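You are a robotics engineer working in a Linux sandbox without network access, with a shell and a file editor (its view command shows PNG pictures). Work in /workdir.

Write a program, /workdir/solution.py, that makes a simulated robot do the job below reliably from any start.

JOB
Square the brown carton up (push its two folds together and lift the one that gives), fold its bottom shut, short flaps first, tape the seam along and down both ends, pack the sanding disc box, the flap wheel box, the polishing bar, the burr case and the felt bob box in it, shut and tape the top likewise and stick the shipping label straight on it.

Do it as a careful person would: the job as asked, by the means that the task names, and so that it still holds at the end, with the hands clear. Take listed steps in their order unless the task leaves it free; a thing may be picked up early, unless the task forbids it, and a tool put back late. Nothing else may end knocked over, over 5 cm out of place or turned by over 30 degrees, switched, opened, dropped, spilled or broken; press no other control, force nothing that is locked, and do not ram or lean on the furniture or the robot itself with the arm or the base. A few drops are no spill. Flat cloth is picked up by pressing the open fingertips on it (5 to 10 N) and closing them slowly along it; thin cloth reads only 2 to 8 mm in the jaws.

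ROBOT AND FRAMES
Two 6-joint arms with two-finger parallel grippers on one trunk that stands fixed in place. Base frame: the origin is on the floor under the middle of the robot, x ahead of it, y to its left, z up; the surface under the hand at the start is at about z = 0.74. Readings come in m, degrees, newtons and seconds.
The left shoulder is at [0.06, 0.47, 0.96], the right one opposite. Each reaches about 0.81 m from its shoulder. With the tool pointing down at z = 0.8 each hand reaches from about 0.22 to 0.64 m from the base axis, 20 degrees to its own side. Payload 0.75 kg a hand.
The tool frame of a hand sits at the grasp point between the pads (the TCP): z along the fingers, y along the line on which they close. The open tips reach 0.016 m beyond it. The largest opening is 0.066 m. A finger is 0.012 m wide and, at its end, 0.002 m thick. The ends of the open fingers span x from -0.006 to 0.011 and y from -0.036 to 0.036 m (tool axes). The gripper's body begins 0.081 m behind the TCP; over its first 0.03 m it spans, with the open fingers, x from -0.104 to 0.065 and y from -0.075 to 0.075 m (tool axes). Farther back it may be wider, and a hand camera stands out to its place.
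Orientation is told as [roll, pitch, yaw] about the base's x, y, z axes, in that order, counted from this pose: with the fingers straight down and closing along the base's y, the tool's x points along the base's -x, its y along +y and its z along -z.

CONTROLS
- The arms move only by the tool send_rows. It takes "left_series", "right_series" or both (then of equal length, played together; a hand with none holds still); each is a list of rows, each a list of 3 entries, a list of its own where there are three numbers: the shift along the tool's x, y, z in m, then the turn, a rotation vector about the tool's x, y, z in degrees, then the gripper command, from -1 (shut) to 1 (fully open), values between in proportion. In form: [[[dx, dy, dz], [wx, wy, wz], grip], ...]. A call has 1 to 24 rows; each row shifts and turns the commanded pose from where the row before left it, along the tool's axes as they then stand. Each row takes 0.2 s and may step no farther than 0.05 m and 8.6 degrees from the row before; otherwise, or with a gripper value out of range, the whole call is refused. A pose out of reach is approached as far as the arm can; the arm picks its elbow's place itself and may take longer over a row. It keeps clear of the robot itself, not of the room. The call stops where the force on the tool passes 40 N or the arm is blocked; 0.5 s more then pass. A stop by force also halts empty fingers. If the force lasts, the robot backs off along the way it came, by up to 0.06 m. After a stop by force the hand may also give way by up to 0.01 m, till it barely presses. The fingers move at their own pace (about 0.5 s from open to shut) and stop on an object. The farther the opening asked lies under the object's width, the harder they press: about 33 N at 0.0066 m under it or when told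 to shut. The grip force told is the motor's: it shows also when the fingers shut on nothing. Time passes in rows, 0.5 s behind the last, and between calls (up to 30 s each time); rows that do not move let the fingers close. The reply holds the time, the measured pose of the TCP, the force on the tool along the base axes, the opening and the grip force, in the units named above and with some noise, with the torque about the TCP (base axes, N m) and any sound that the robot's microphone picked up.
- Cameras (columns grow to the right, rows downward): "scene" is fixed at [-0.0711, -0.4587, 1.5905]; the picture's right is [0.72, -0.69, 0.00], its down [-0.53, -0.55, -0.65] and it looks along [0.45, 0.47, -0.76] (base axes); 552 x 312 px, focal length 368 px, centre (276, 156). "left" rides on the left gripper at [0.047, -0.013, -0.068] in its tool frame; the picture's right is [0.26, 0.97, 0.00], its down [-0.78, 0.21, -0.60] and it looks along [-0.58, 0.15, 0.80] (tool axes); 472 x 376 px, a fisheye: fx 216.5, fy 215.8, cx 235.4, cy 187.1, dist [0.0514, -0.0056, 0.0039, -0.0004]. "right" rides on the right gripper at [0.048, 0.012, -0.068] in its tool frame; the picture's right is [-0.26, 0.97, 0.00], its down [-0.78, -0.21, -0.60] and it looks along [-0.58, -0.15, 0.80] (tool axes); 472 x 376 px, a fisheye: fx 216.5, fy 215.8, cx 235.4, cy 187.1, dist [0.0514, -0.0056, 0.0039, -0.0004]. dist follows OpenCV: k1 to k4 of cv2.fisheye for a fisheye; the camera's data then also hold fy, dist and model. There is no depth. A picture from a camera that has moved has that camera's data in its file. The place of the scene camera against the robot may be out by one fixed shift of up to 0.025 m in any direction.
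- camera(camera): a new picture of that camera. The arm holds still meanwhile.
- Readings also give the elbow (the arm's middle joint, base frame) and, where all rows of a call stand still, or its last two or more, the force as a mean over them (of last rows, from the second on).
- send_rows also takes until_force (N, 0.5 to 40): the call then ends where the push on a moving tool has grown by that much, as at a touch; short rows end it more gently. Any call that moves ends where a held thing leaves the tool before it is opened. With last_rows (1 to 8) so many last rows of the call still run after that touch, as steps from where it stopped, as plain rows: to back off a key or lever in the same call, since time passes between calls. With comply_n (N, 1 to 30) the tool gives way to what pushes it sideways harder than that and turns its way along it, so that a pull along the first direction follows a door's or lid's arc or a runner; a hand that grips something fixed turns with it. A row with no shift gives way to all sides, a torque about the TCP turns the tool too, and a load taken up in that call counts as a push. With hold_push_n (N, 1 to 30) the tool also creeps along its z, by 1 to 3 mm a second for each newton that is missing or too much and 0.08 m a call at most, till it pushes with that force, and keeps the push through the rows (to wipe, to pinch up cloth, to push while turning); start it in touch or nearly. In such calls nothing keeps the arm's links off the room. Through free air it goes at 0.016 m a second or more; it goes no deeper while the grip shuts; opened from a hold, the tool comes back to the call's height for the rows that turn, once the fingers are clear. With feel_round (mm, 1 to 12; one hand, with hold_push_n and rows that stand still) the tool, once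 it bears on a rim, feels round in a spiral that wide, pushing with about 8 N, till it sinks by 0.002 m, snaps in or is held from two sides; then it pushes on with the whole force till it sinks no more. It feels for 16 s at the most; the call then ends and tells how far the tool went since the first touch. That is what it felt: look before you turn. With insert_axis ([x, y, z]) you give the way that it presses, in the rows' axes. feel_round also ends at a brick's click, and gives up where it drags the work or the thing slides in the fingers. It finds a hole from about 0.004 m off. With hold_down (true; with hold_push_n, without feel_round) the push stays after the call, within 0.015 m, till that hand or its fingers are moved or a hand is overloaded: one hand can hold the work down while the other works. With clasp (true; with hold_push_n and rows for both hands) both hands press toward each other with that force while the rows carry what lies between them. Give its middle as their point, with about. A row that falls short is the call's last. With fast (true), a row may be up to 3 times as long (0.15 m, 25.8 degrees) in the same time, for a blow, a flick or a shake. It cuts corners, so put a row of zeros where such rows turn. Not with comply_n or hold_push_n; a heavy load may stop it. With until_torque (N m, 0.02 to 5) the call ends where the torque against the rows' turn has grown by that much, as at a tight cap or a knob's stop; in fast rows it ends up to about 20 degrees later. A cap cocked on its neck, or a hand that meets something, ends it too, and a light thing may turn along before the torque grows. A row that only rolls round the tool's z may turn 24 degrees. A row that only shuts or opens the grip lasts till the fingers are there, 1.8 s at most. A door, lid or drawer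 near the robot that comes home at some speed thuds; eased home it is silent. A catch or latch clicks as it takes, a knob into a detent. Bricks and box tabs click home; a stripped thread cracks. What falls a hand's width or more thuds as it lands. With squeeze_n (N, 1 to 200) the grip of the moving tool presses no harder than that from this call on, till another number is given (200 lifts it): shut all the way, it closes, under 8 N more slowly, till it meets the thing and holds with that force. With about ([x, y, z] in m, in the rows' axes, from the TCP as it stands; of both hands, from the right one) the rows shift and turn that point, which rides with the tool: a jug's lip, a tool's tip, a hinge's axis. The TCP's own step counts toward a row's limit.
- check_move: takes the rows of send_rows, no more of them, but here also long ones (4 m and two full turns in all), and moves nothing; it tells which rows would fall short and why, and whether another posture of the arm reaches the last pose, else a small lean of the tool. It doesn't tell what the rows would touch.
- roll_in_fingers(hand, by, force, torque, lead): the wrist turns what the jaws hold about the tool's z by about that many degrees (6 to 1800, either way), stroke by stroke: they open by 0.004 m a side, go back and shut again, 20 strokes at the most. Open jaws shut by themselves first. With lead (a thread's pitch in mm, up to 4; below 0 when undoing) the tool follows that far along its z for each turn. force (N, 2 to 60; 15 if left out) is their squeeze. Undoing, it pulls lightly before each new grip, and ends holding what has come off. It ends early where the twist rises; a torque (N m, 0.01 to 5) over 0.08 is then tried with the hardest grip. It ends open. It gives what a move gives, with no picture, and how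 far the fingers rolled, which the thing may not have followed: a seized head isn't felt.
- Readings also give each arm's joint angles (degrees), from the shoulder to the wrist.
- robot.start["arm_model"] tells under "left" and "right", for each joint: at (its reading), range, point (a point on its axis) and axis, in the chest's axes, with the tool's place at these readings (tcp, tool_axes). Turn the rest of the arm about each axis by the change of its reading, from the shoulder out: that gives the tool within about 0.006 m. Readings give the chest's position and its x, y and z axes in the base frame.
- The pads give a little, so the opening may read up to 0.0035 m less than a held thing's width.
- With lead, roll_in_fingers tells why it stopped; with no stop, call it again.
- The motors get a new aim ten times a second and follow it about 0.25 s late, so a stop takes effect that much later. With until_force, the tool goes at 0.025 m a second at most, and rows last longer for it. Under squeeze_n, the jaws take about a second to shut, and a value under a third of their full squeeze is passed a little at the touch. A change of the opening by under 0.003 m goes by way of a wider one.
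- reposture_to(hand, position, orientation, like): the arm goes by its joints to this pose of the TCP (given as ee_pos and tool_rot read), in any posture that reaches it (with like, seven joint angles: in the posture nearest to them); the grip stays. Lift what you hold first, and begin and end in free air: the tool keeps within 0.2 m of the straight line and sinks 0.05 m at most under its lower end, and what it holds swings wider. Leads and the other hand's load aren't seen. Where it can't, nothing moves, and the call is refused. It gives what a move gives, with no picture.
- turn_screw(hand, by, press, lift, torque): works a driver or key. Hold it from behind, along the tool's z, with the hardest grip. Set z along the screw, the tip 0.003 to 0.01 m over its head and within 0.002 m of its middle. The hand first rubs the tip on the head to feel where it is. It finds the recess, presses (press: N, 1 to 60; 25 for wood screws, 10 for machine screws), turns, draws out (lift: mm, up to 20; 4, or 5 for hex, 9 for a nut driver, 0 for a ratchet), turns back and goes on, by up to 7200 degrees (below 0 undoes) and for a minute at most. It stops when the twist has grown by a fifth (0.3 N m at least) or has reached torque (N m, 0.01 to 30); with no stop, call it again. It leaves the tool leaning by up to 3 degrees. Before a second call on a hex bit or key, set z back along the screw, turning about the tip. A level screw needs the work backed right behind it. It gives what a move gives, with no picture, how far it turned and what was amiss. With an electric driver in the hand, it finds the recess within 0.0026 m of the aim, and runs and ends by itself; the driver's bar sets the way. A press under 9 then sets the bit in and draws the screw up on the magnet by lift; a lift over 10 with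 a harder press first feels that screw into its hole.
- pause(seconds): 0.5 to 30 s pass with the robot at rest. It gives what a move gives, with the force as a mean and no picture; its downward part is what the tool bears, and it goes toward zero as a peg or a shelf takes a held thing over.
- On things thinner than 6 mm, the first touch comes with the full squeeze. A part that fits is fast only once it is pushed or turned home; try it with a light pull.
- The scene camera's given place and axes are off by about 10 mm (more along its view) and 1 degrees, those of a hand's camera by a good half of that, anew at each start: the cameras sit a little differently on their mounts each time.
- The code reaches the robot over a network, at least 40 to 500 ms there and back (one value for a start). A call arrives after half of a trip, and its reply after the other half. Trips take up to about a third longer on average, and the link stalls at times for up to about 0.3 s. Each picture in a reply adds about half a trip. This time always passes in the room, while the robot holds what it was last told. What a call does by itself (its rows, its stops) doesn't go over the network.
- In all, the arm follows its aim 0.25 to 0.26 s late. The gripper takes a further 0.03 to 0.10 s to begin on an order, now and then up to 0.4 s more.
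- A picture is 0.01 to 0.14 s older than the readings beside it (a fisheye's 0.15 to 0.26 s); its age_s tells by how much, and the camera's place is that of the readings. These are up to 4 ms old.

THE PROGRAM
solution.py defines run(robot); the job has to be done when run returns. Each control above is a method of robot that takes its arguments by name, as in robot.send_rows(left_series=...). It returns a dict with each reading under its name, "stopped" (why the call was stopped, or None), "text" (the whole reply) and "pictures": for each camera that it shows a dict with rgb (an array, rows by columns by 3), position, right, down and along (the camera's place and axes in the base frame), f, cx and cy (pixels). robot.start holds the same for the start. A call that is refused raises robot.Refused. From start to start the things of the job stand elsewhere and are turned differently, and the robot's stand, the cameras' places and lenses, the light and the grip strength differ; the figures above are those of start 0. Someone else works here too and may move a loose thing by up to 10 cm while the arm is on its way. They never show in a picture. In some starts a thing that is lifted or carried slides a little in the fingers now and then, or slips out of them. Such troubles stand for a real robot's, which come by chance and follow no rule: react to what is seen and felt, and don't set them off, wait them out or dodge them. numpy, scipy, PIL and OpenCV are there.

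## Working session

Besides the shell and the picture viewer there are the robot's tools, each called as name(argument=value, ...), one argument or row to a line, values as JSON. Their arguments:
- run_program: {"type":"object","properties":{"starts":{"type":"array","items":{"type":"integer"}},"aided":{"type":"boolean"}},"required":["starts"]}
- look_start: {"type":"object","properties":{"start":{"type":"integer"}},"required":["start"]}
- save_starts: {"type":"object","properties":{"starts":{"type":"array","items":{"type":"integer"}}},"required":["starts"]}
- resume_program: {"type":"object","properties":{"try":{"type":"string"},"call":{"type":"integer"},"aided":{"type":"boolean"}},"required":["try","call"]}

Start 0 reads:
t: 0.0
left_ee_pos: [0.3232, 0.2657, 1.0586]
left_tool_rot: [0.4, 0.5, -0.1]
left_ft_force: [0.1, -0.5, 0.0]
left_ft_torque: [0.02, 0.01, -0.03]
left_grip_width: 0.0661
left_grasp_force: 0.1
left_joint angles: [37.8, -4.5, 0.0, 95.5, 0.0, 89.7, 37.7]
left_elbow: [0.088, 0.4479, 1.2639]
right_ee_pos: [0.3433, -0.087, 1.0268]
right_tool_rot: [-0.6, 0.5, 0.0]
right_ft_force: [0.3, 0.5, 0.1]
right_ft_torque: [0.02, 0.0, 0.02]
right_grip_width: 0.0661
right_grasp_force: 0.1
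right_joint angles: [53.5, 24.7, 0.0, 61.7, 0.1, 94.4, 53.4]
right_elbow: [0.167, -0.3259, 1.2079]
chest position: [-0.0, 0.0, 0.96]
chest axes: [[1.0, 0.0, 0.0], [0.0, 1.0, 0.0], [0.0, 0.0, 1.0]]
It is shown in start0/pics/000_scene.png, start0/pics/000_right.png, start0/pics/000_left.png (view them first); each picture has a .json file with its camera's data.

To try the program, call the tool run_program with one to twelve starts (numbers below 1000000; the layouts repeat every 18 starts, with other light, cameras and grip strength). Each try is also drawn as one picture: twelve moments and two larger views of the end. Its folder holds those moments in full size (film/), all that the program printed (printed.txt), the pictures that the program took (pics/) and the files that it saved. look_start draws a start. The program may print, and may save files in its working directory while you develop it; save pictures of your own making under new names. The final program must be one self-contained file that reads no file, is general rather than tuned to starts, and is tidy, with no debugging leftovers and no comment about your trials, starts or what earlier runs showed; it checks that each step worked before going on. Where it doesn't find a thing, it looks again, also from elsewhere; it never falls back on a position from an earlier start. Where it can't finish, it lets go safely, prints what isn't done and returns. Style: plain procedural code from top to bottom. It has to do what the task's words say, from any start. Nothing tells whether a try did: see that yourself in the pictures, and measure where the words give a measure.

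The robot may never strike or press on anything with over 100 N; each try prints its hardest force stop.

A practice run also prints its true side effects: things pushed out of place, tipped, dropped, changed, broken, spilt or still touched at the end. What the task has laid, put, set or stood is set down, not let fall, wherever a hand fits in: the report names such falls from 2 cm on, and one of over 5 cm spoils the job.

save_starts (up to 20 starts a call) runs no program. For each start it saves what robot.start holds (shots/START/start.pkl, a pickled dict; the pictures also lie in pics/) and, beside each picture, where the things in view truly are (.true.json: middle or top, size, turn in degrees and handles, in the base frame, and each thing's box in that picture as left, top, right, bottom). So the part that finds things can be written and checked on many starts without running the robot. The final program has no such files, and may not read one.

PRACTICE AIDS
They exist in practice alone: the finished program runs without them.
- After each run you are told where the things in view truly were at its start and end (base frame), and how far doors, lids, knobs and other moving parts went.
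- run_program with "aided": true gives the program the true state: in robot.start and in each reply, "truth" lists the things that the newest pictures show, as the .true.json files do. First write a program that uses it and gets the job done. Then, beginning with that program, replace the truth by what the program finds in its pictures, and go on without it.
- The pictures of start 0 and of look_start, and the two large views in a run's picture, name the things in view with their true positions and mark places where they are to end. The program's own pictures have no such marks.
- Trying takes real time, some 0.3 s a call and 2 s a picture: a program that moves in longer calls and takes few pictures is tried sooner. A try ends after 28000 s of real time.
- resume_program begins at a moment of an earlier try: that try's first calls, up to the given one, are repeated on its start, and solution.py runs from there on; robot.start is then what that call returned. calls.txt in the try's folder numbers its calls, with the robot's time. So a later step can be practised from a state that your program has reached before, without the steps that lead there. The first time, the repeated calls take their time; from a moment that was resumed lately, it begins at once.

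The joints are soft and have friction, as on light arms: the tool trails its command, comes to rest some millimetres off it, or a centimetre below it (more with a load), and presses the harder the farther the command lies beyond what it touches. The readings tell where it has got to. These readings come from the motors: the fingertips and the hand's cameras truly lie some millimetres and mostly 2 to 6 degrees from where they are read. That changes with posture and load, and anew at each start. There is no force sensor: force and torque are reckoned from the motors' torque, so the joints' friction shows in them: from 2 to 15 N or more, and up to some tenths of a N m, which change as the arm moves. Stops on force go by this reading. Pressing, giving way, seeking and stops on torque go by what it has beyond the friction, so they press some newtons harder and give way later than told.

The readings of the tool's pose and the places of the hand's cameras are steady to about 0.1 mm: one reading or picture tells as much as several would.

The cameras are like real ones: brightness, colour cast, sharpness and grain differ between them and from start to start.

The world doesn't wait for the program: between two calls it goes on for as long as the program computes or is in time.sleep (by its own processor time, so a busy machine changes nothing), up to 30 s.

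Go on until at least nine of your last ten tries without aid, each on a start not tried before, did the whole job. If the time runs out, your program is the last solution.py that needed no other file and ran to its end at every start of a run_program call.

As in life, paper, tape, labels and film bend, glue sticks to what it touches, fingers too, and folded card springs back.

```bash
cd /workdir; ls -laR . | head -50; cat start0/pics/*.json; nproc; free -g; python3 -V
```

```text
.:
total 16
drwxr-xr-x  4 agent agent 4096 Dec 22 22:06 .
drwxr-xr-x 22 root  root  4096 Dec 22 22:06 ..
drwxr-xr-x  2 agent agent 4096 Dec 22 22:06 pics
drwxr-xr-x  3 agent agent 4096 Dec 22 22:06 start0

./pics:
total 8
drwxr-xr-x 2 agent agent 4096 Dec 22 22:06 .
drwxr-xr-x 4 agent agent 4096 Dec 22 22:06 ..

./start0:
total 12
drwxr-xr-x 3 agent agent 4096 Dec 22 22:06 .
drwxr-xr-x 4 agent agent 4096 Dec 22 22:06 ..
drwxr-xr-x 2 agent agent 4096 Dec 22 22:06 pics

./start0/pics:
total 820
drwxr-xr-x 2 agent agent   4096 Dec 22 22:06 .
drwxr-xr-x 3 agent agent   4096 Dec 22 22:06 ..
-rw-r--r-- 1 agent agent    273 Jan  1  1970 000_left.json
-rw-r--r-- 1 agent agent 294387 Jan  1  1970 000_left.png
-rw-r--r-- 1 agent agent    275 Jan  1  1970 000_right.json
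-rw-r--r-- 1 agent agent 220544 Jan  1  1970 000_right.png
-rw-r--r-- 1 agent agent    198 Jan  1  1970 000_scene.json
-rw-r--r-- 1 agent agent 300106 Jan  1  1970 000_scene.png
{"position": [0.2757, 0.2527, 1.1269], "right": [-0.2541, 0.9671, 0.0095], "down": [0.7817, 0.1995, 0.591], "along": [0.5696, 0.1576, -0.8066], "f": 216.5, "cx": 235.4, "cy": 187.1, "fy": 215.8, "dist": [0.0514, -0.0056, 0.0039, -0.0004], "model": "fisheye", "age_s": 0.19}{"position": [0.2958, -0.0739, 1.0947], "right": [0.2561, 0.9666, -0.0111], "down": [0.7805, -0.2, 0.5923], "along": [0.5702, -0.1604, -0.8056], "f": 216.5, "cx": 235.4, "cy": 187.1, "fy": 215.8, "dist": [0.0514, -0.0056, 0.0039, -0.0004], "model": "fisheye", "age_s": 0.248}{"position": [-0.0711, -0.4587, 1.5905], "right": [0.7195, -0.6945, 0.0], "down": [-0.5278, -0.5468, -0.6499], "along": [0.4514, 0.4676, -0.76], "f": 367.7, "cx": 276.0, "cy": 156.0, "age_s": 0.126}2
               total        used        free      shared  buff/cache   available
Mem:               3           0           3           0           0           3
Swap:              0           0           0
Python 3.13.15
```

View /workdir/start0/pics/000_scene.png

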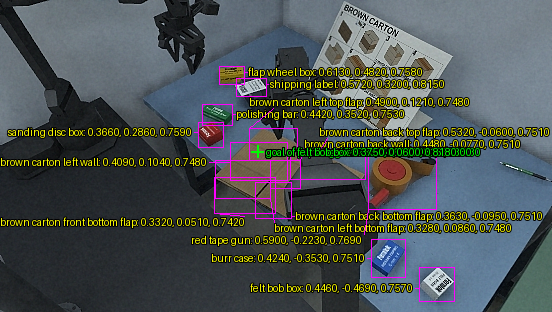

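View /workdir/start0/pics/000_right.png

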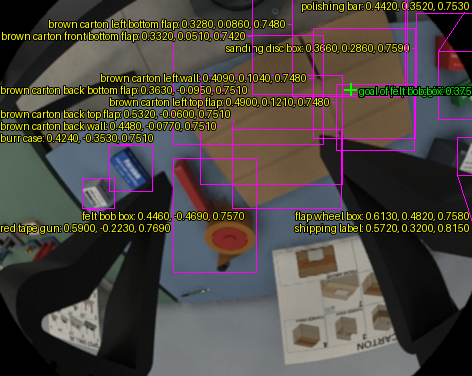

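View /workdir/start0/pics/000_left.png

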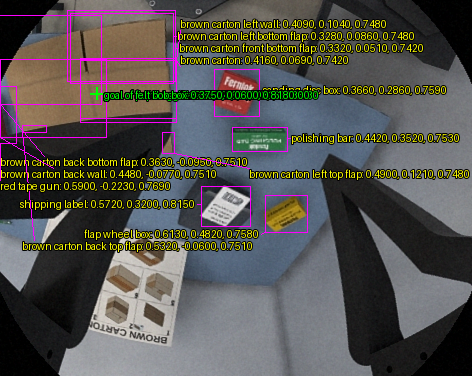

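save_starts(
  starts=[0,1,2,3,4,5,6,7,8,9,10,11,12,13,14,15,16,17],
)

```text
shots/0: start.pkl, pics/000_scene.true.json, pics/000_right.true.json, pics/000_left.true.json
shots/1: start.pkl, pics/000_scene.true.json, pics/000_right.true.json, pics/000_left.true.json
shots/2: start.pkl, pics/000_scene.true.json, pics/000_right.true.json, pics/000_left.true.json
shots/3: start.pkl, pics/000_scene.true.json, pics/000_right.true.json, pics/000_left.true.json
shots/4: start.pkl, pics/000_scene.true.json, pics/000_right.true.json, pics/000_left.true.json
shots/5: start.pkl, pics/000_scene.true.json, pics/000_right.true.json, pics/000_left.true.json
shots/6: start.pkl, pics/000_scene.true.json, pics/000_right.true.json, pics/000_left.true.json
shots/7: start.pkl, pics/000_scene.true.json, pics/000_right.true.json, pics/000_left.true.json
shots/8: start.pkl, pics/000_scene.true.json, pics/000_right.true.json, pics/000_left.true.json
shots/9: start.pkl, pics/000_scene.true.json, pics/000_right.true.json, pics/000_left.true.json
shots/10: start.pkl, pics/000_scene.true.json, pics/000_right.true.json, pics/000_left.true.json
shots/11: start.pkl, pics/000_scene.true.json, pics/000_right.true.json, pics/000_left.true.json
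shots/12: start.pkl, pics/000_scene.true.json, pics/000_right.true.json, pics/000_left.true.json
shots/13: start.pkl, pics/000_scene.true.json, pics/000_right.true.json, pics/000_left.true.json
shots/14: start.pkl, pics/000_scene.true.json, pics/000_right.true.json, pics/000_left.true.json
shots/15: start.pkl, pics/000_scene.true.json, pics/000_right.true.json, pics/000_left.true.json
shots/16: start.pkl, pics/000_scene.true.json, pics/000_right.true.json, pics/000_left.true.json
shots/17: start.pkl, pics/000_scene.true.json, pics/000_right.true.json, pics/000_left.true.json
```

look_start(
  start=1,
)

```text
t: 0.0
left_ee_pos: [0.3507, 0.2278, 1.0052]
left_tool_rot: [0.4, 0.3, -0.1]
left_ft_force: [0.2, 0.1, 0.2]
left_ft_torque: [0.01, -0.01, 0.0]
left_grip_width: 0.066
left_grasp_force: 0.0
left_joint angles: [39.8, 4.8, 0.0, 94.7, -0.1, 81.1, 39.7]
left_elbow: [0.125, 0.4161, 1.254]
right_ee_pos: [0.3522, -0.0362, 0.9877]
right_tool_rot: [-0.6, 0.4, 0.1]
right_ft_force: [-0.2, -0.2, 0.9]
right_ft_torque: [0.01, -0.01, -0.01]
right_grip_width: 0.066
right_grasp_force: 0.2
right_joint angles: [56.0, 36.6, 0.0, 49.3, 0.1, 95.0, 55.9]
right_elbow: [0.186, -0.2821, 1.1651]
chest position: [0.0001, 0.0001, 0.9598]
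chest axes: [[1.0, -0.0004, 0.0], [0.0004, 1.0, 0.0], [0.0, 0.0, 1.0]]
pictures: runs/002_start1/pics/000_scene.png, runs/002_start1/pics/000_right.png, runs/002_start1/pics/000_left.png
```

```bash
cd /workdir; cat shots/0/pics/000_scene.true.json; echo; python3 -c "
import pickle
s=pickle.load(open('shots/0/start.pkl','rb'))
for k,v in s.items():
    if k=='pictures':
        for c,p in v.items(): print(c,{a:(b if a!='rgb' else b.shape) for a,b in p.items()})
    else: print(k,':',v)
"; ls -R shots/0 runs; pip list 2>/dev/null
```

```text
{"time_s": 0.0, "things": [{"name": "brown carton", "centre": [0.416, 0.069, 0.742], "size": [0.22, 0.096, 0.004], "yaw": -78.0, "tilt": 0, "foot_top_z": [0.74, 0.743]}, {"name": "sanding disc box", "centre": [0.366, 0.286, 0.759], "size": [0.056, 0.056, 0.038], "yaw": 85.0, "tilt": 0, "foot_top_z": [0.74, 0.778], "box": [198, 122, 223, 147]}, {"name": "brown carton inside", "top": [0.375, 0.06, 0.818], "size": [0.208, 0.138], "yaw": -78.0}, {"name": "flap wheel box", "centre": [0.613, 0.482, 0.758], "size": [0.09, 0.046, 0.036], "yaw": -36.0, "tilt": 0, "foot_top_z": [0.74, 0.776], "box": [219, 66, 244, 84]}, {"name": "polishing bar", "centre": [0.442, 0.352, 0.753], "size": [0.1, 0.036, 0.026], "yaw": -75.0, "tilt": 0, "foot_top_z": [0.74, 0.766], "box": [202, 104, 232, 125]}, {"name": "burr case", "centre": [0.424, -0.353, 0.751], "size": [0.08, 0.045, 0.022], "yaw": 5.0, "tilt": 0, "foot_top_z": [0.74, 0.762], "box": [371, 239, 405, 277]}, {"name": "felt bob box", "centre": [0.446, -0.469, 0.757], "size": [0.054, 0.044, 0.034], "yaw": 173.0, "tilt": 0, "foot_top_z": [0.74, 0.774], "box": [419, 267, 454, 301]}, {"name": "shipping label", "centre": [0.572, 0.32, 0.815], "size": [0.06, 0.09, 0.0], "yaw": -108.0, "tilt": 0, "foot_top_z":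 [0.814, 0.816], "box": [236, 78, 266, 96]}, {"name": "brown carton back bottom flap", "centre": [0.363, -0.095, 0.751], "handles": [[0.341, -0.136, 0.751]], "moves": "turns", "axis": [0.21, -0.98, 0.0], "pivot": [0.4, -0.087, 0.751], "now": 0.0, "shut_open": [90.0, 0.0], "box": [255, 182, 291, 218]}, {"name": "brown carton back wall", "centre": [0.448, -0.077, 0.751], "moves": "turns", "axis": [-0.98, -0.21, 0.0], "pivot": [0.47, -0.185, 0.749], "now": 178.0, "shut_open": [90.0, 0.0], "box": [270, 160, 300, 188]}, {"name": "brown carton front bottom flap", "centre": [0.332, 0.051, 0.742], "handles": [[0.295, 0.08, 0.742]], "moves": "turns", "axis": [-0.21, 0.98, 0.0], "pivot": [0.369, 0.059, 0.742], "now": 0.0, "shut_open": [90.0, 0.0], "box": [214, 177, 275, 213]}, {"name": "brown carton left bottom flap", "centre": [0.328, 0.086, 0.748], "handles": [[0.304, 0.057, 0.749]], "moves": "turns", "axis": [0.21, -0.98, 0.03], "pivot": [0.366, 0.094, 0.748], "now": 0.0, "shut_open": [90.0, 0.0], "box": [215, 160, 270, 198]}, {"name": "brown carton back top flap", "centre": [0.532, -0.06, 0.751], "handles": [[0.561, -0.053, 0.751]], "moves": "turns", "axis": [-0.21, 0.98, 0.0], "pivot": [0.495, -0.067, 0.751], "now": 0.0, "shut_open": [90.0, 0.0], "box": [290, 151, 365, 179]}, {"name": "brown carton left wall", "centre": [0.409, 0.104, 0.748], "moves": "turns", "axis": [-0.98, -0.21, 0.0], "pivot": [0.425, 0.03, 0.749], "now": 2.0, "shut_open": [90.0, 0.0], "box": [230, 142, 287, 180]}, {"name": "brown carton left top flap", "centre": [0.49, 0.121, 0.748], "handles": [[0.519, 0.127, 0.748]], "moves": "turns", "axis": [-0.21, 0.98, -0.03], "pivot": [0.452, 0.113, 0.748], "now": 0.0, "shut_open": [90.0, 0.0], "box": [249, 128, 297, 160]}, {"name": "red tape gun", "centre": [0.59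, -0.223, 0.769], "size": [0.307, 0.125, 0.058], "yaw": 0.0, "tilt": 0, "foot_top_z": [0.74, 0.798], "handles": [[0.497, -0.24, 0.769]], "box": [368, 155, 436, 209]}]}
stopped : None
text : t: 0.0
left_ee_pos: [0.3232, 0.2657, 1.0586]
left_tool_rot: [0.4, 0.5, -0.1]
left_ft_force: [0.1, -0.5, 0.0]
left_ft_torque: [0.02, 0.01, -0.03]
left_grip_width: 0.0661
left_grasp_force: 0.1
left_joint angles: [37.8, -4.5, 0.0, 95.5, 0.0, 89.7, 37.7]
left_elbow: [0.088, 0.4479, 1.2639]
right_ee_pos: [0.3433, -0.087, 1.0268]
right_tool_rot: [-0.6, 0.5, 0.0]
right_ft_force: [0.3, 0.5, 0.1]
right_ft_torque: [0.02, 0.0, 0.02]
right_grip_width: 0.0661
right_grasp_force: 0.1
right_joint angles: [53.5, 24.7, 0.0, 61.7, 0.1, 94.4, 53.4]
right_elbow: [0.167, -0.3259, 1.2079]
chest position: [-0.0, 0.0, 0.96]
chest axes: [[1.0, 0.0, 0.0], [0.0, 1.0, 0.0], [0.0, 0.0, 1.0]]
t : 0.0
left_ee_pos : [0.3232, 0.2657, 1.0586]
left_tool_rot : [0.4, 0.5, -0.1]
left_ft_force : [0.1, -0.5, 0.0]
left_ft_torque : [0.02, 0.01, -0.03]
left_grip_width : 0.0661
left_grasp_force : 0.1
left_joint angles : [37.8, -4.5, 0.0, 95.5, 0.0, 89.7, 37.7]
left_elbow : [0.088, 0.4479, 1.2639]
right_ee_pos : [0.3433, -0.087, 1.0268]
right_tool_rot : [-0.6, 0.5, 0.0]
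right_ft_force : [0.3, 0.5, 0.1]
right_ft_torque : [0.02, 0.0, 0.02]
right_grip_width : 0.0661
right_grasp_force : 0.1
right_joint angles : [53.5, 24.7, 0.0, 61.7, 0.1, 94.4, 53.4]
right_elbow : [0.167, -0.3259, 1.2079]
chest position : [-0.0, 0.0, 0.96]
chest axes : [[1.0, 0.0, 0.0], [0.0, 1.0, 0.0], [0.0, 0.0, 1.0]]
scene {'position': array([-0.0711, -0.4587,  1.5905]), 'right': array([ 0.7195, -0.6945,  0.    ]), 'down': array([-0.5278, -0.5468, -0.6499]), 'along': array([ 0.4514,  0.4676, -0.76  ]), 'f': 367.7, 'cx': 276.0, 'cy': 156.0, 'age_s': 0.126, 'rgb': (312, 552, 3)}
right {'position': array([ 0.2958, -0.0739,  1.0947]), 'right': array([ 0.2561,  0.9666, -0.0111]), 'down': array([ 0.7805, -0.2   ,  0.5923]), 'along': array([ 0.5702, -0.1604, -0.8056]), 'f': 216.5, 'cx': 235.4, 'cy': 187.1, 'fy': 215.8, 'dist': array([ 0.0514, -0.0056,  0.0039, -0.0004]), 'model': 'fisheye', 'age_s': 0.248, 'rgb': (376, 472, 3)}
left {'position': array([0.2757, 0.2527, 1.1269]), 'right': array([-0.2541,  0.9671,  0.0095]), 'down': array([0.7817, 0.1995, 0.591 ]), 'along': array([ 0.5696,  0.1576, -0.8066]), 'f': 216.5, 'cx': 235.4, 'cy': 187.1, 'fy': 215.8, 'dist': array([ 0.0514, -0.0056,  0.0039, -0.0004]), 'model': 'fisheye', 'age_s': 0.19, 'rgb': (376, 472, 3)}
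arm_model : {'left': {'at': [37.79, -4.51, 0.0, 95.55, 0.02, 89.66, 37.65], 'range': [[-175.0, 175.0], [-104.0, 70.0], [0.0, 0.0], [2.0, 178.0], [-175.0, 175.0], [-105.0, 126.0], [-175.0, 175.0]], 'point': [[0.06, 0.47, -0.048], [0.06, 0.47, 0.0], [0.06, 0.47, 0.0], [0.0883, 0.4481, 0.3038], [0.2463, 0.3256, 0.3001], [0.3253, 0.2643, 0.2983], [0.3243, 0.265, 0.1936]], 'axis': [[0.0, 0.0, -1.0], [0.6127, 0.7903, 0.0], [0.0, 0.0, 0.0], [0.6127, 0.7903, 0.0], [-0.7902, 0.6126, 0.0181], [0.6127, 0.7903, -0.0003], [0.0098, -0.0071, 0.9999]], 'slides': [False, False, False, False, False, False, False], 'tcp': [0.3234, 0.2657, 0.0986], 'tool_axes': [[-1.0, 0.0015, 0.009], [0.0016, 1.0, 0.0071], [-0.009, 0.0071, -0.9999]]}, 'right': {'at': [53.48, 24.71, 0.0, 61.67, 0.07, 94.38, 53.43], 'range': [[-175.0, 175.0], [-104.0, 70.0], [0.0, 0.0], [2.0, 178.0], [-175.0, 175.0], [-105.0, 126.0], [-175.0, 175.0]], 'point': [[0.06, -0.47, -0.0481], [0.06, -0.47, 0.0], [0.06, -0.47, 0.0], [0.1668, -0.3258, 0.2476], [0.2856, -0.1653, 0.2603], [0.345, -0.0851, 0.2666], [0.3441, -0.0862, 0.1619]], 'axis': [[0.0, 0.0, 1.0], [-0.8037, 0.5951, 0.0], [0.0, 0.0, 0.0], [-0.8037, 0.5951, 0.0], [0.5939, 0.802, 0.0632], [-0.8037, 0.595, 0.0011], [-0.0088, -0.0099, -0.9999]], 'slides': [False, False, False, False, False, False, False], 'tcp': [0.3433, -0.0871, 0.0669], 'tool_axes': [[-1.0, -0.0002, 0.008], [-0.0003, 1.0, -0.0099], [-0.008, -0.0099, -0.9999]]}}
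runs:
002_start1

runs/002_start1:
pics

runs/002_start1/pics:
000_left.json
000_left.png
000_right.json
000_right.png
000_scene.json
000_scene.png

shots/0:
pics
start.pkl

shots/0/pics:
000_left.json
000_left.png
000_left.true.json
000_right.json
000_right.png
000_right.true.json
000_scene.json
000_scene.png
000_scene.true.json
```

View /workdir/runs/002_start1/pics/000_scene.png

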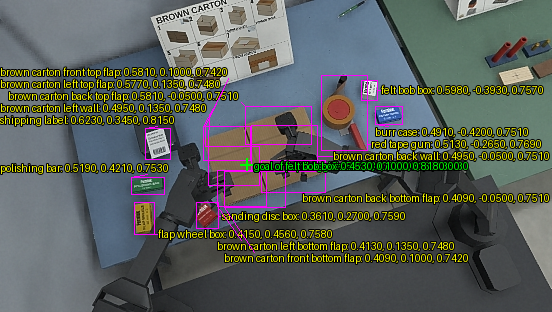

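```bash
cd /workdir; mkdir -p view; cat > mont.py <<'E'
import pickle,cv2,numpy as np
for part in range(2):
    ims=[]
    for s in range(part*9,part*9+9):
        st=pickle.load(open(f'shots/{s}/start.pkl','rb'))
        im=st['pictures']['scene']['rgb'][:,:,::-1].copy()
        print(s,im.shape,st['pictures']['scene']['position'],st['pictures']['scene']['f'],st['left_ee_pos'],st['right_ee_pos'],st['chest position'])
        im=cv2.resize(im,(552,312))
        cv2.putText(im,str(s),(5,20),0,0.7,(0,255,255),2)
        ims.append(im)
    cv2.imwrite(f'view/scenes{part}.png',np.vstack([np.hstack(ims[i*3:i*3+3]) for i in range(3)]))
E
python3 mont.py; python3 - <<'E'
import json
for s in range(18):
    T={}
    for c in ['scene','left','right']:
        for t in json.load(open(f'/workdir/shots/{s}/pics/000_{c}.true.json'))['things']: T[t['name']]=t
    print(s)
    for n,t in T.items():
        if 'size' in t: print('   ',n,t.get('centre',t.get('top')),t['size'],t['yaw'],t.get('tilt'))
E
python3 -c "
import pkgutil;print([m.name for m in pkgutil.iter_modules() if 'site-packages' in str(m.module_finder)])"; which gcc g++ cc
```

```text
0 (312, 552, 3) [-0.0711 -0.4587  1.5905] 367.7 [0.3232, 0.2657, 1.0586] [0.3433, -0.087, 1.0268] [-0.0, 0.0, 0.96]
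1 (312, 552, 3) [0.042  0.1475 2.0964] 427.6 [0.3507, 0.2278, 1.0052] [0.3522, -0.0362, 0.9877] [0.0001, 0.0001, 0.9598]
2 (312, 552, 3) [ 0.1373 -0.6936  1.5197] 297.7 [0.3965, 0.2904, 1.0259] [0.2833, -0.0604, 1.0339] [-0.0001, 0.0002, 0.9601]
3 (312, 552, 3) [-0.2077 -0.7269  1.7756] 428.6 [0.339, 0.2455, 1.0623] [0.344, -0.0837, 0.9959] [0.0001, 0.0, 0.9599]
4 (312, 552, 3) [ 0.0968 -1.0252  1.592 ] 428.6 [0.4122, 0.2741, 1.0105] [0.2862, -0.0442, 1.0699] [0.0001, -0.0001, 0.96]
5 (312, 552, 3) [ 0.285  -0.6091  1.6118] 287.7 [0.3338, 0.427, 1.0252] [0.3959, -0.4696, 1.0218] [-0.0, 0.0, 0.9601]
6 (312, 552, 3) [ 0.2216 -0.7316  1.4499] 329.6 [0.3863, 0.3583, 1.059] [0.2883, -0.0314, 1.058] [-0.0, -0.0002, 0.96]
7 (312, 552, 3) [-0.3012 -0.7305  1.7616] 428.6 [0.3121, 0.1684, 1.0505] [0.3339, -0.117, 1.0145] [-0.0002, -0.0, 0.96]
8 (312, 552, 3) [ 0.2109 -0.6065  1.5633] 330.9 [0.3663, 0.2024, 1.0048] [0.2752, -0.0915, 1.0639] [-0.0002, 0.0002, 0.96]
9 (312, 552, 3) [1.500e-03 5.877e-01 1.642e+00] 350.2 [0.3113, 0.4187, 1.0288] [0.2902, 0.0082, 1.0368] [-0.0002, -0.0001, 0.9597]
10 (312, 552, 3) [-0.5318 -0.9897  2.0392] 428.6 [0.3448, 0.2371, 1.0741] [0.2887, -0.029, 1.0489] [0.0001, 0.0002, 0.9601]
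11 (312, 552, 3) [-0.5201 -0.9486  2.0385] 428.6 [0.4669, 0.3407, 0.9949] [0.3456, -0.0765, 1.0147] [0.0, 0.0002, 0.9599]
12 (312, 552, 3) [-0.3847 -1.0218  2.0972] 428.6 [0.4671, 0.3793, 0.9783] [0.2894, 0.0097, 0.9799] [-0.0, 0.0001, 0.96]
13 (312, 552, 3) [-0.3698 -0.5814  1.8356] 428.6 [0.3104, 0.3695, 1.0124] [0.3547, 0.0058, 0.9776] [-0.0001, 0.0001, 0.9602]
14 (312, 552, 3) [-0.3649 -0.7672  1.6809] 428.6 [0.4322, 0.3647, 0.9824] [0.2898, -0.0043, 0.9978] [0.0001, -0.0002, 0.9601]
15 (312, 552, 3) [-0.5423 -0.8375  2.0202] 428.6 [0.3137, 0.388, 1.0182] [0.2901, 0.009, 1.0388] [0.0001, 0.0002, 0.96]
16 (312, 552, 3) [-0.3796 -0.995   2.0689] 428.6 [0.3224, 0.2657, 1.0774] [0.288, -0.0358, 1.0555] [-0.0, -0.0002, 0.96]
17 (312, 552, 3) [ 0.2741 -0.7315  1.5173] 269.3 [0.395, 0.2537, 1.0075] [0.3364, -0.1095, 1.018] [0.0001, -0.0001, 0.96]
0
    brown carton [0.416, 0.069, 0.742] [0.22, 0.096, 0.004] -78.0 0
    sanding disc box [0.366, 0.286, 0.759] [0.056, 0.056, 0.038] 85.0 0
    brown carton inside [0.375, 0.06, 0.818] [0.208, 0.138] -78.0 None
    flap wheel box [0.613, 0.482, 0.758] [0.09, 0.046, 0.036] -36.0 0
    polishing bar [0.442, 0.352, 0.753] [0.1, 0.036, 0.026] -75.0 0
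    burr case [0.424, -0.353, 0.751] [0.08, 0.045, 0.022] 5.0 0
    felt bob box [0.446, -0.469, 0.757] [0.054, 0.044, 0.034] 173.0 0
    shipping label [0.572, 0.32, 0.815] [0.06, 0.09, 0.0] -108.0 0
    red tape gun [0.59, -0.223, 0.769] [0.307, 0.125, 0.058] 0.0 0
1
    sanding disc box [0.361, 0.27, 0.759] [0.056, 0.056, 0.038] -67.0 0
    brown carton inside [0.453, 0.1, 0.818] [0.208, 0.138] -90.0 None
    flap wheel box [0.415, 0.456, 0.758] [0.09, 0.046, 0.036] -9.0 0
    polishing bar [0.519, 0.421, 0.753] [0.1, 0.036, 0.026] -100.0 0
    burr case [0.491, -0.42, 0.751] [0.08, 0.045, 0.022] -97.0 0
    felt bob box [0.598, -0.393, 0.757] [0.054, 0.044, 0.034] -30.0 0
    shipping label [0.623, 0.345, 0.815] [0.06, 0.09, 0.0] -90.0 0
    red tape gun [0.513, -0.265, 0.769] [0.307, 0.125, 0.058] 0.0 0
2
    sanding disc box [0.699, 0.207, 0.759] [0.056, 0.056, 0.038] -122.0 0
    brown carton inside [0.453, 0.1, 0.818] [0.208, 0.138] -90.0 None
    flap wheel box [0.505, 0.411, 0.758] [0.09, 0.046, 0.036] -146.0 0
    polishing bar [0.509, 0.304, 0.753] [0.1, 0.036, 0.026] -40.0 0
    burr case [0.384, -0.454, 0.751] [0.08, 0.045, 0.022] 40.0 0
    felt bob box [0.563, -0.44, 0.757] [0.054, 0.044, 0.034] -24.0 0
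    shipping label [0.623, 0.345, 0.815] [0.06, 0.09, 0.0] -90.0 0
    label feeder [0.661, 0.345, 0.777] [0.12, 0.118, 0.075] -90.0 0
3
    brown carton [0.316, 0.054, 0.742] [0.22, 0.096, 0.004] -73.0 0
    sanding disc box [0.608, 0.221, 0.759] [0.056, 0.056, 0.038] 14.0 0
    brown carton inside [0.276, 0.042, 0.818] [0.208, 0.138] -73.0 None
    flap wheel box [0.385, 0.429, 0.758] [0.09, 0.046, 0.036] 79.0 0
    polishing bar [0.412, 0.289, 0.753] [0.1, 0.036, 0.026] -106.0 0
    burr case [0.431, -0.4, 0.751] [0.08, 0.045, 0.022] -46.0 0
    felt bob box [0.302, -0.423, 0.757] [0.054, 0.044, 0.034] 90.0 0
    shipping label [0.552, 0.386, 0.815] [0.06, 0.09, 0.0] -120.0 0
    red tape gun [0.476, -0.228, 0.769] [0.307, 0.125, 0.058] 11.0 0
4
    brown carton [0.354, 0.065, 0.742] [0.22, 0.096, 0.004] -89.0 0
    sanding disc box [0.634, 0.216, 0.759] [0.056, 0.056, 0.038] -54.0 0
    brown carton inside [0.312, 0.064, 0.818] [0.208, 0.138] -89.0 None
    flap wheel box [0.424, 0.462, 0.758] [0.09, 0.046, 0.036] 178.0 0
    polishing bar [0.556, 0.298, 0.753] [0.1, 0.036, 0.026] -2.0 0
    burr case [0.477, -0.419, 0.751] [0.08, 0.045, 0.022] -56.0 0
    felt bob box [0.363, -0.397, 0.757] [0.054, 0.044, 0.034] -36.0 0
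    shipping label [0.595, 0.429, 0.815] [0.06, 0.09, 0.0] -95.0 0
5
    brown carton [0.314, 0.129, 0.742] [0.22, 0.096, 0.004] -80.0 0
    sanding disc box [0.217, 0.325, 0.759] [0.056, 0.056, 0.038] -117.0 0
    brown carton inside [0.273, 0.121, 0.818] [0.208, 0.138] -80.0 None
    flap wheel box [0.332, 0.39, 0.758] [0.09, 0.046, 0.036] 84.0 0
    polishing bar [0.242, 0.57, 0.753] [0.1, 0.036, 0.026] -93.0 0
    burr case [0.422, -0.354, 0.751] [0.08, 0.045, 0.022] 5.0 0
    felt bob box [0.224, -0.393, 0.757] [0.054, 0.044, 0.034] -86.0 0
    shipping label [0.479, 0.358, 0.815] [0.06, 0.09, 0.0] -105.0 0
    label feeder [0.516, 0.348, 0.777] [0.12, 0.118, 0.075] -105.0 0
    red tape gun [0.42, -0.195, 0.769] [0.307, 0.125, 0.058] 2.0 0
    depth sleeve [0.415, -0.82, 0.797] [0.022, 0.021, 0.099] -90.0 0
6
    brown carton [0.356, 0.14, 0.742] [0.22, 0.096, 0.004] -101.0 0
    sanding disc box [0.372, 0.536, 0.759] [0.056, 0.056, 0.038] 117.0 0
    brown carton inside [0.315, 0.148, 0.818] [0.208, 0.138] -101.0 None
    flap wheel box [0.264, 0.333, 0.758] [0.09, 0.046, 0.036] 93.0 0
    polishing bar [0.363, 0.385, 0.753] [0.1, 0.036, 0.026] -43.0 0
    burr case [0.304, -0.396, 0.751] [0.08, 0.045, 0.022] -89.0 0
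    felt bob box [0.442, -0.333, 0.757] [0.054, 0.044, 0.034] 76.0 0
    shipping label [0.579, 0.294, 0.815] [0.06, 0.09, 0.0] -91.0 0
    label feeder [0.617, 0.294, 0.777] [0.12, 0.118, 0.075] -91.0 0
7
    sanding disc box [0.383, 0.287, 0.759] [0.056, 0.056, 0.038] -108.0 0
    brown carton inside [0.269, 0.073, 0.818] [0.208, 0.138] -88.0 None
    flap wheel box [0.373, 0.423, 0.758] [0.09, 0.046, 0.036] -6.0 0
    polishing bar [0.586, 0.164, 0.753] [0.1, 0.036, 0.026] -114.0 0
    burr case [0.39, -0.424, 0.751] [0.08, 0.045, 0.022] -167.0 0
    felt bob box [0.339, -0.502, 0.757] [0.054, 0.044, 0.034] 167.0 0
    shipping label [0.547, 0.316, 0.815] [0.06, 0.09, 0.0] -59.0 0
    red tape gun [0.479, -0.246, 0.769] [0.307, 0.125, 0.058] -4.0 0
8
    sanding disc box [0.416, 0.315, 0.759] [0.056, 0.056, 0.038] 57.0 0
    brown carton inside [0.427, 0.065, 0.818] [0.208, 0.138] -90.0 None
    flap wheel box [0.44, 0.504, 0.758] [0.09, 0.046, 0.036] 57.0 0
    polishing bar [0.536, 0.335, 0.753] [0.1, 0.036, 0.026] 146.0 0
    burr case [0.432, -0.42, 0.751] [0.08, 0.045, 0.022] 3.0 0
    felt bob box [0.591, -0.437, 0.757] [0.054, 0.044, 0.034] 32.0 0
    shipping label [0.654, 0.286, 0.815] [0.06, 0.09, 0.0] -124.0 0
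    label feeder [0.686, 0.265, 0.777] [0.12, 0.118, 0.075] -124.0 0
9
    sanding disc box [0.353, 0.426, 0.759] [0.056, 0.056, 0.038] -76.0 0
    brown carton inside [0.403, 0.181, 0.818] [0.208, 0.138] -117.0 None
    flap wheel box [0.295, 0.521, 0.758] [0.09, 0.046, 0.036] -171.0 0
    polishing bar [0.406, 0.56, 0.753] [0.1, 0.036, 0.026] 131.0 0
    burr case [0.323, -0.317, 0.751] [0.08, 0.045, 0.022] -84.0 0
    felt bob box [0.427, -0.337, 0.757] [0.054, 0.044, 0.034] -28.0 0
    shipping label [0.52, 0.491, 0.815] [0.06, 0.09, 0.0] -77.0 0
    red tape gun [0.456, -0.154, 0.769] [0.307, 0.125, 0.058] 8.0 0
    label feeder [0.557, 0.5, 0.777] [0.12, 0.118, 0.075] -77.0 0
10
    sanding disc box [0.363, 0.309, 0.759] [0.056, 0.056, 0.038] 42.0 0
    brown carton inside [0.303, 0.1, 0.818] [0.208, 0.138] -90.0 None
    flap wheel box [0.246, 0.445, 0.758] [0.09, 0.046, 0.036] -136.0 0
    polishing bar [0.561, 0.139, 0.753] [0.1, 0.036, 0.026] -170.0 0
    burr case [0.283, -0.48, 0.751] [0.08, 0.045, 0.022] 35.0 0
    felt bob box [0.391, -0.41, 0.757] [0.054, 0.044, 0.034] -14.0 0
    shipping label [0.473, 0.345, 0.815] [0.06, 0.09, 0.0] -90.0 0
    label feeder [0.511, 0.345, 0.777] [0.12, 0.118, 0.075] -90.0 0
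11
    brown carton [0.395, 0.1, 0.742] [0.22, 0.096, 0.004] -90.0 0
    sanding disc box [0.395, 0.35, 0.759] [0.056, 0.056, 0.038] 22.0 0
    brown carton inside [0.353, 0.1, 0.818] [0.208, 0.138] -90.0 None
    flap wheel box [0.293, 0.277, 0.758] [0.09, 0.046, 0.036] 104.0 0
    polishing bar [0.311, 0.498, 0.753] [0.1, 0.036, 0.026] 170.0 0
    burr case [0.326, -0.464, 0.751] [0.08, 0.045, 0.022] -60.0 0
    felt bob box [0.416, -0.443, 0.757] [0.054, 0.044, 0.034] -136.0 0
    shipping label [0.523, 0.345, 0.815] [0.06, 0.09, 0.0] -90.0 0
    label feeder [0.561, 0.345, 0.777] [0.12, 0.118, 0.075] -90.0 0
    red tape gun [0.414, -0.265, 0.769] [0.307, 0.125, 0.058] 0.0 0
12
    brown carton [0.399, 0.196, 0.742] [0.22, 0.096, 0.004] -55.0 0
    sanding disc box [0.264, 0.371, 0.759] [0.056, 0.056, 0.038] -70.0 0
    brown carton inside [0.365, 0.171, 0.818] [0.208, 0.138] -55.0 None
    flap wheel box [0.327, 0.499, 0.758] [0.09, 0.046, 0.036] 169.0 0
    polishing bar [0.468, 0.369, 0.753] [0.1, 0.036, 0.026] 161.0 0
    burr case [0.441, -0.332, 0.751] [0.08, 0.045, 0.022] 153.0 0
    felt bob box [0.444, -0.452, 0.757] [0.054, 0.044, 0.034] 104.0 0
    shipping label [0.601, 0.327, 0.815] [0.06, 0.09, 0.0] -80.0 0
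    label feeder [0.639, 0.333, 0.777] [0.12, 0.118, 0.075] -80.0 0
13
    brown carton [0.345, 0.15, 0.742] [0.22, 0.096, 0.004] -90.0 0
    sanding disc box [0.244, 0.519, 0.759] [0.056, 0.056, 0.038] 133.0 0
    brown carton inside [0.303, 0.15, 0.818] [0.208, 0.138] -90.0 None
    flap wheel box [0.354, 0.532, 0.758] [0.09, 0.046, 0.036] -36.0 0
    polishing bar [0.556, 0.234, 0.753] [0.1, 0.036, 0.026] 130.0 0
    burr case [0.271, -0.387, 0.751] [0.08, 0.045, 0.022] 114.0 0
    felt bob box [0.384, -0.366, 0.757] [0.054, 0.044, 0.034] -19.0 0
    shipping label [0.473, 0.395, 0.815] [0.06, 0.09, 0.0] -90.0 0
    red tape gun [0.363, -0.215, 0.769] [0.307, 0.125, 0.058] 0.0 0
14
    brown carton [0.345, 0.1, 0.742] [0.22, 0.096, 0.004] -90.0 0
    sanding disc box [0.409, 0.462, 0.759] [0.056, 0.056, 0.038] -44.0 0
    brown carton inside [0.303, 0.1, 0.818] [0.208, 0.138] -90.0 None
    flap wheel box [0.303, 0.465, 0.758] [0.09, 0.046, 0.036] -175.0 0
    polishing bar [0.288, 0.364, 0.753] [0.1, 0.036, 0.026] -20.0 0
    burr case [0.417, -0.425, 0.751] [0.08, 0.045, 0.022] 176.0 0
    felt bob box [0.298, -0.477, 0.757] [0.054, 0.044, 0.034] -67.0 0
    shipping label [0.473, 0.345, 0.815] [0.06, 0.09, 0.0] -90.0 0
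    label feeder [0.511, 0.345, 0.777] [0.12, 0.118, 0.075] -90.0 0
15
    sanding disc box [0.357, 0.542, 0.759] [0.056, 0.056, 0.038] -1.0 0
    brown carton inside [0.34, 0.18, 0.818] [0.208, 0.138] -117.0 None
    flap wheel box [0.432, 0.366, 0.758] [0.09, 0.046, 0.036] -82.0 0
    polishing bar [0.296, 0.375, 0.753] [0.1, 0.036, 0.026] 18.0 0
    burr case [0.284, -0.327, 0.751] [0.08, 0.045, 0.022] -142.0 0
    felt bob box [0.439, -0.347, 0.757] [0.054, 0.044, 0.034] -140.0 0
    shipping label [0.545, 0.382, 0.815] [0.06, 0.09, 0.0] -100.0 0
    red tape gun [0.359, -0.198, 0.769] [0.307, 0.125, 0.058] -2.0 0
    label feeder [0.583, 0.376, 0.777] [0.12, 0.118, 0.075] -100.0 0
16
    sanding disc box [0.26, 0.32, 0.759] [0.056, 0.056, 0.038] 106.0 0
    brown carton inside [0.345, 0.1, 0.818] [0.208, 0.138] -76.0 None
    flap wheel box [0.262, 0.44, 0.758] [0.09, 0.046, 0.036] 68.0 0
    polishing bar [0.364, 0.487, 0.753] [0.1, 0.036, 0.026] -63.0 0
    burr case [0.24, -0.41, 0.751] [0.08, 0.045, 0.022] -150.0 0
    felt bob box [0.439, -0.403, 0.757] [0.054, 0.044, 0.034] -22.0 0
    shipping label [0.388, 0.333, 0.815] [0.06, 0.09, 0.0] -94.0 0
    label feeder [0.426, 0.33, 0.777] [0.12, 0.118, 0.075] -94.0 0
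    red tape gun [0.383, -0.23, 0.769] [0.307, 0.125, 0.058] -5.0 0
17
    brown carton [0.403, -0.004, 0.742] [0.22, 0.096, 0.004] -120.0 0
    sanding disc box [0.358, 0.492, 0.759] [0.056, 0.056, 0.038] -22.0 0
    brown carton inside [0.366, 0.016, 0.819] [0.208, 0.138] -120.0 None
    flap wheel box [0.304, 0.261, 0.758] [0.09, 0.046, 0.036] -178.0 0
    polishing bar [0.438, 0.361, 0.753] [0.1, 0.036, 0.026] -140.0 0
    burr case [0.399, -0.452, 0.751] [0.08, 0.045, 0.022] 97.0 0
    felt bob box [0.504, -0.432, 0.757] [0.054, 0.044, 0.034] 75.0 0
    shipping label [0.548, 0.3, 0.815] [0.06, 0.09, 0.0] -76.0 0
    label feeder [0.585, 0.31, 0.777] [0.12, 0.118, 0.075] -76.0 0
['OpenGL', 'PIL', 'absl', 'etils', 'fsspec', 'glfw', 'importlib_resources', 'mujoco', 'numpy', 'scipy', 'typing_extensions', 'zipp']which: no gcc in (/usr/local/sbin:/usr/local/bin:/usr/sbin:/usr/bin:/sbin:/bin)
which: no g++ in (/usr/local/sbin:/usr/local/bin:/usr/sbin:/usr/bin:/sbin:/bin)
which: no cc in (/usr/local/sbin:/usr/local/bin:/usr/sbin:/usr/bin:/sbin:/bin)
```

View /workdir/view/scenes0.png

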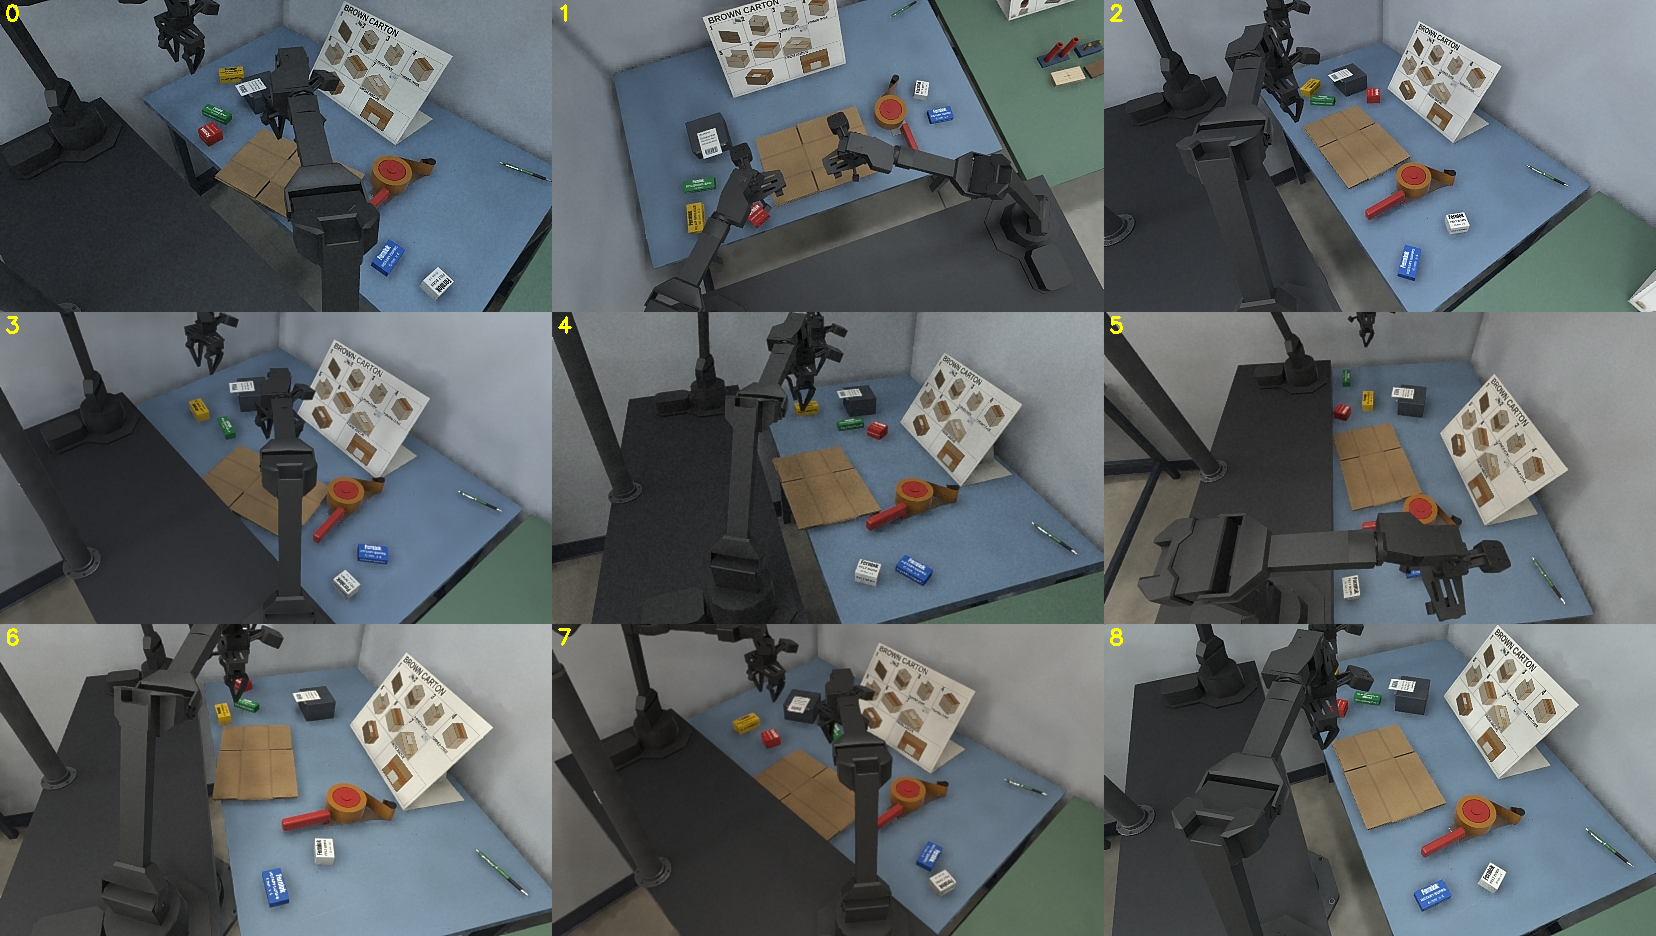

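View /workdir/view/scenes1.png

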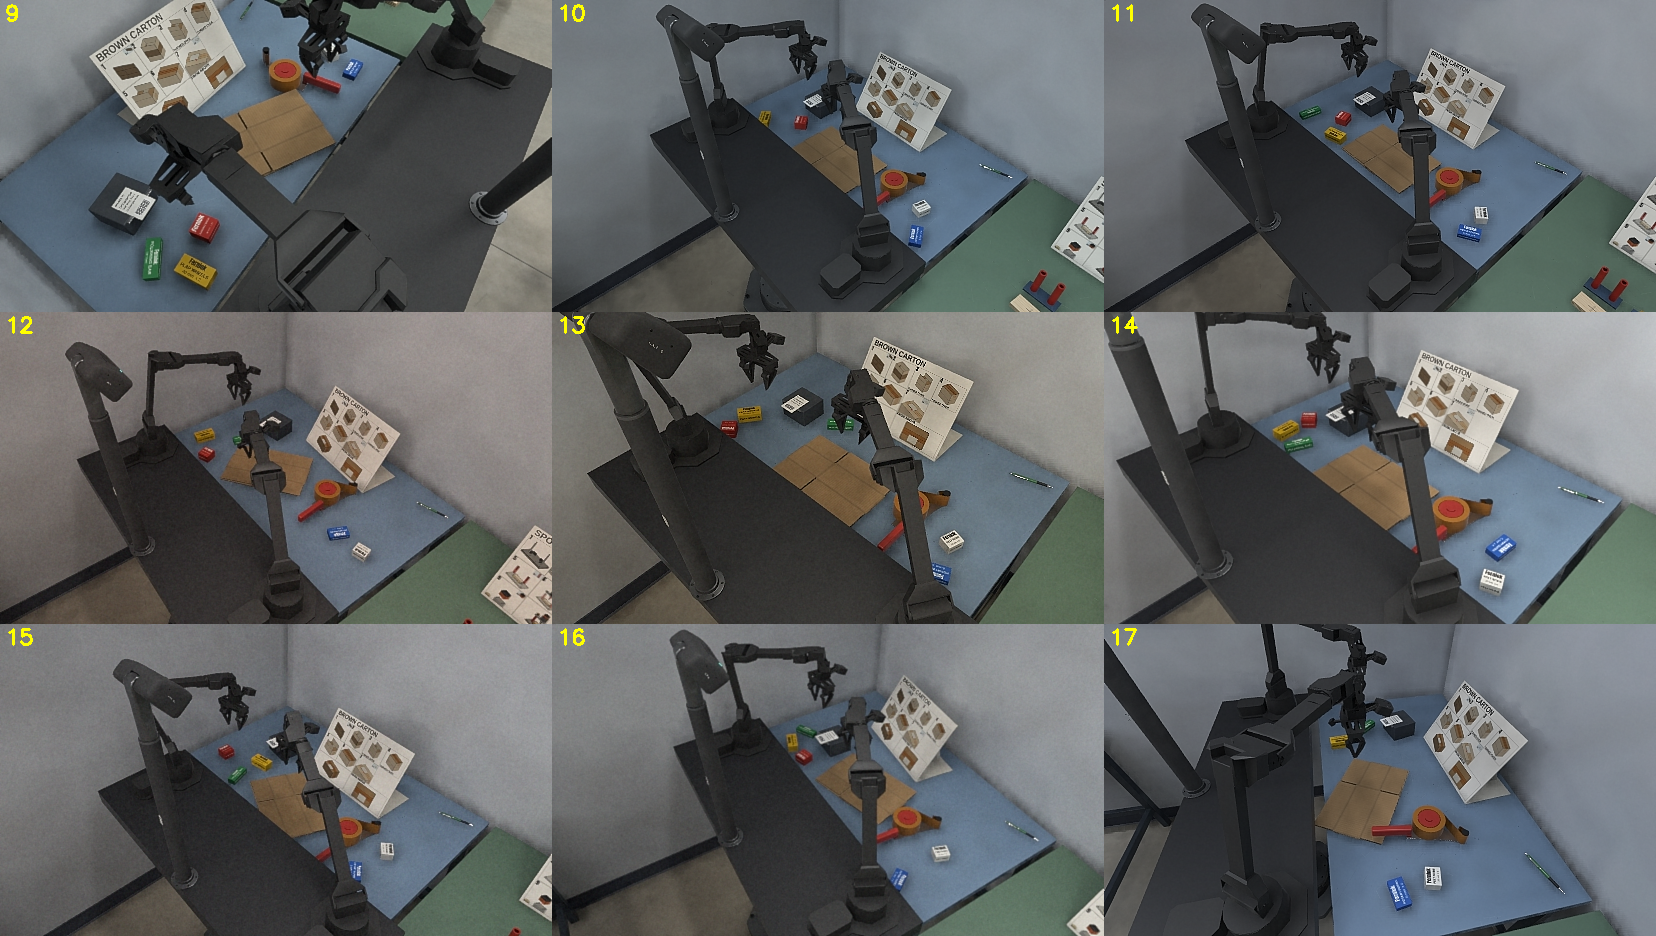

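```bash
cd /workdir; python3 -c "
import mujoco,cv2,scipy,numpy;print(mujoco.__version__,cv2.__version__,scipy.__version__,numpy.__version__)"
python3 - <<'E'
import pickle,cv2,numpy as np
ims=[]
for s in [0,6]:
    st=pickle.load(open(f'/workdir/shots/{s}/start.pkl','rb'))
    ims.append(np.hstack([cv2.resize(st['pictures'][c]['rgb'][::-1,::-1,::-1],None,fx=1.6,fy=1.6,interpolation=cv2.INTER_CUBIC) for c in ['left','right']]))
cv2.imwrite('/workdir/view/a.png',np.vstack(ims))
for s in range(18):
    st=pickle.load(open(f'/workdir/shots/{s}/start.pkl','rb'))
    p=st['pictures']['left']; print(s,p['rgb'].shape,p['f'],p['fy'],p['cx'],p['cy'],p['dist'],st['arm_model']['left']['point'][1])
E
```

```text
3.10.0 4.12.0 1.16.1 2.3.5
0 (376, 472, 3) 216.5 215.8 235.4 187.1 [ 0.0514 -0.0056  0.0039 -0.0004] [0.06, 0.47, 0.0]
1 (376, 472, 3) 216.5 215.8 235.4 187.1 [ 0.0514 -0.0056  0.0039 -0.0004] [0.06, 0.47, 0.0]
2 (376, 472, 3) 216.5 215.8 235.4 187.1 [ 0.0514 -0.0056  0.0039 -0.0004] [0.06, 0.47, 0.0]
3 (376, 472, 3) 216.5 215.8 235.4 187.1 [ 0.0514 -0.0056  0.0039 -0.0004] [0.06, 0.47, 0.0]
4 (376, 472, 3) 216.5 215.8 235.4 187.1 [ 0.0514 -0.0056  0.0039 -0.0004] [0.06, 0.47, 0.0]
5 (376, 472, 3) 216.5 215.8 235.4 187.1 [ 0.0514 -0.0056  0.0039 -0.0004] [0.06, 0.47, 0.0]
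6 (376, 472, 3) 216.5 215.8 235.4 187.1 [ 0.0514 -0.0056  0.0039 -0.0004] [0.06, 0.47, 0.0]
7 (376, 472, 3) 216.5 215.8 235.4 187.1 [ 0.0514 -0.0056  0.0039 -0.0004] [0.06, 0.47, 0.0]
8 (376, 472, 3) 216.5 215.8 235.4 187.1 [ 0.0514 -0.0056  0.0039 -0.0004] [0.06, 0.47, 0.0]
9 (376, 472, 3) 216.5 215.8 235.4 187.1 [ 0.0514 -0.0056  0.0039 -0.0004] [0.06, 0.47, 0.0]
10 (376, 472, 3) 216.5 215.8 235.4 187.1 [ 0.0514 -0.0056  0.0039 -0.0004] [0.06, 0.47, 0.0]
11 (376, 472, 3) 216.5 215.8 235.4 187.1 [ 0.0514 -0.0056  0.0039 -0.0004] [0.06, 0.47, 0.0]
12 (376, 472, 3) 216.5 215.8 235.4 187.1 [ 0.0514 -0.0056  0.0039 -0.0004] [0.06, 0.47, 0.0]
13 (376, 472, 3) 216.5 215.8 235.4 187.1 [ 0.0514 -0.0056  0.0039 -0.0004] [0.06, 0.47, 0.0]
14 (376, 472, 3) 216.5 215.8 235.4 187.1 [ 0.0514 -0.0056  0.0039 -0.0004] [0.06, 0.47, 0.0]
15 (376, 472, 3) 216.5 215.8 235.4 187.1 [ 0.0514 -0.0056  0.0039 -0.0004] [0.06, 0.47, 0.0]
16 (376, 472, 3) 216.5 215.8 235.4 187.1 [ 0.0514 -0.0056  0.0039 -0.0004] [0.06, 0.47, 0.0]
17 (376, 472, 3) 216.5 215.8 235.4 187.1 [ 0.0514 -0.0056  0.0039 -0.0004] [0.06, 0.47, 0.0]
```

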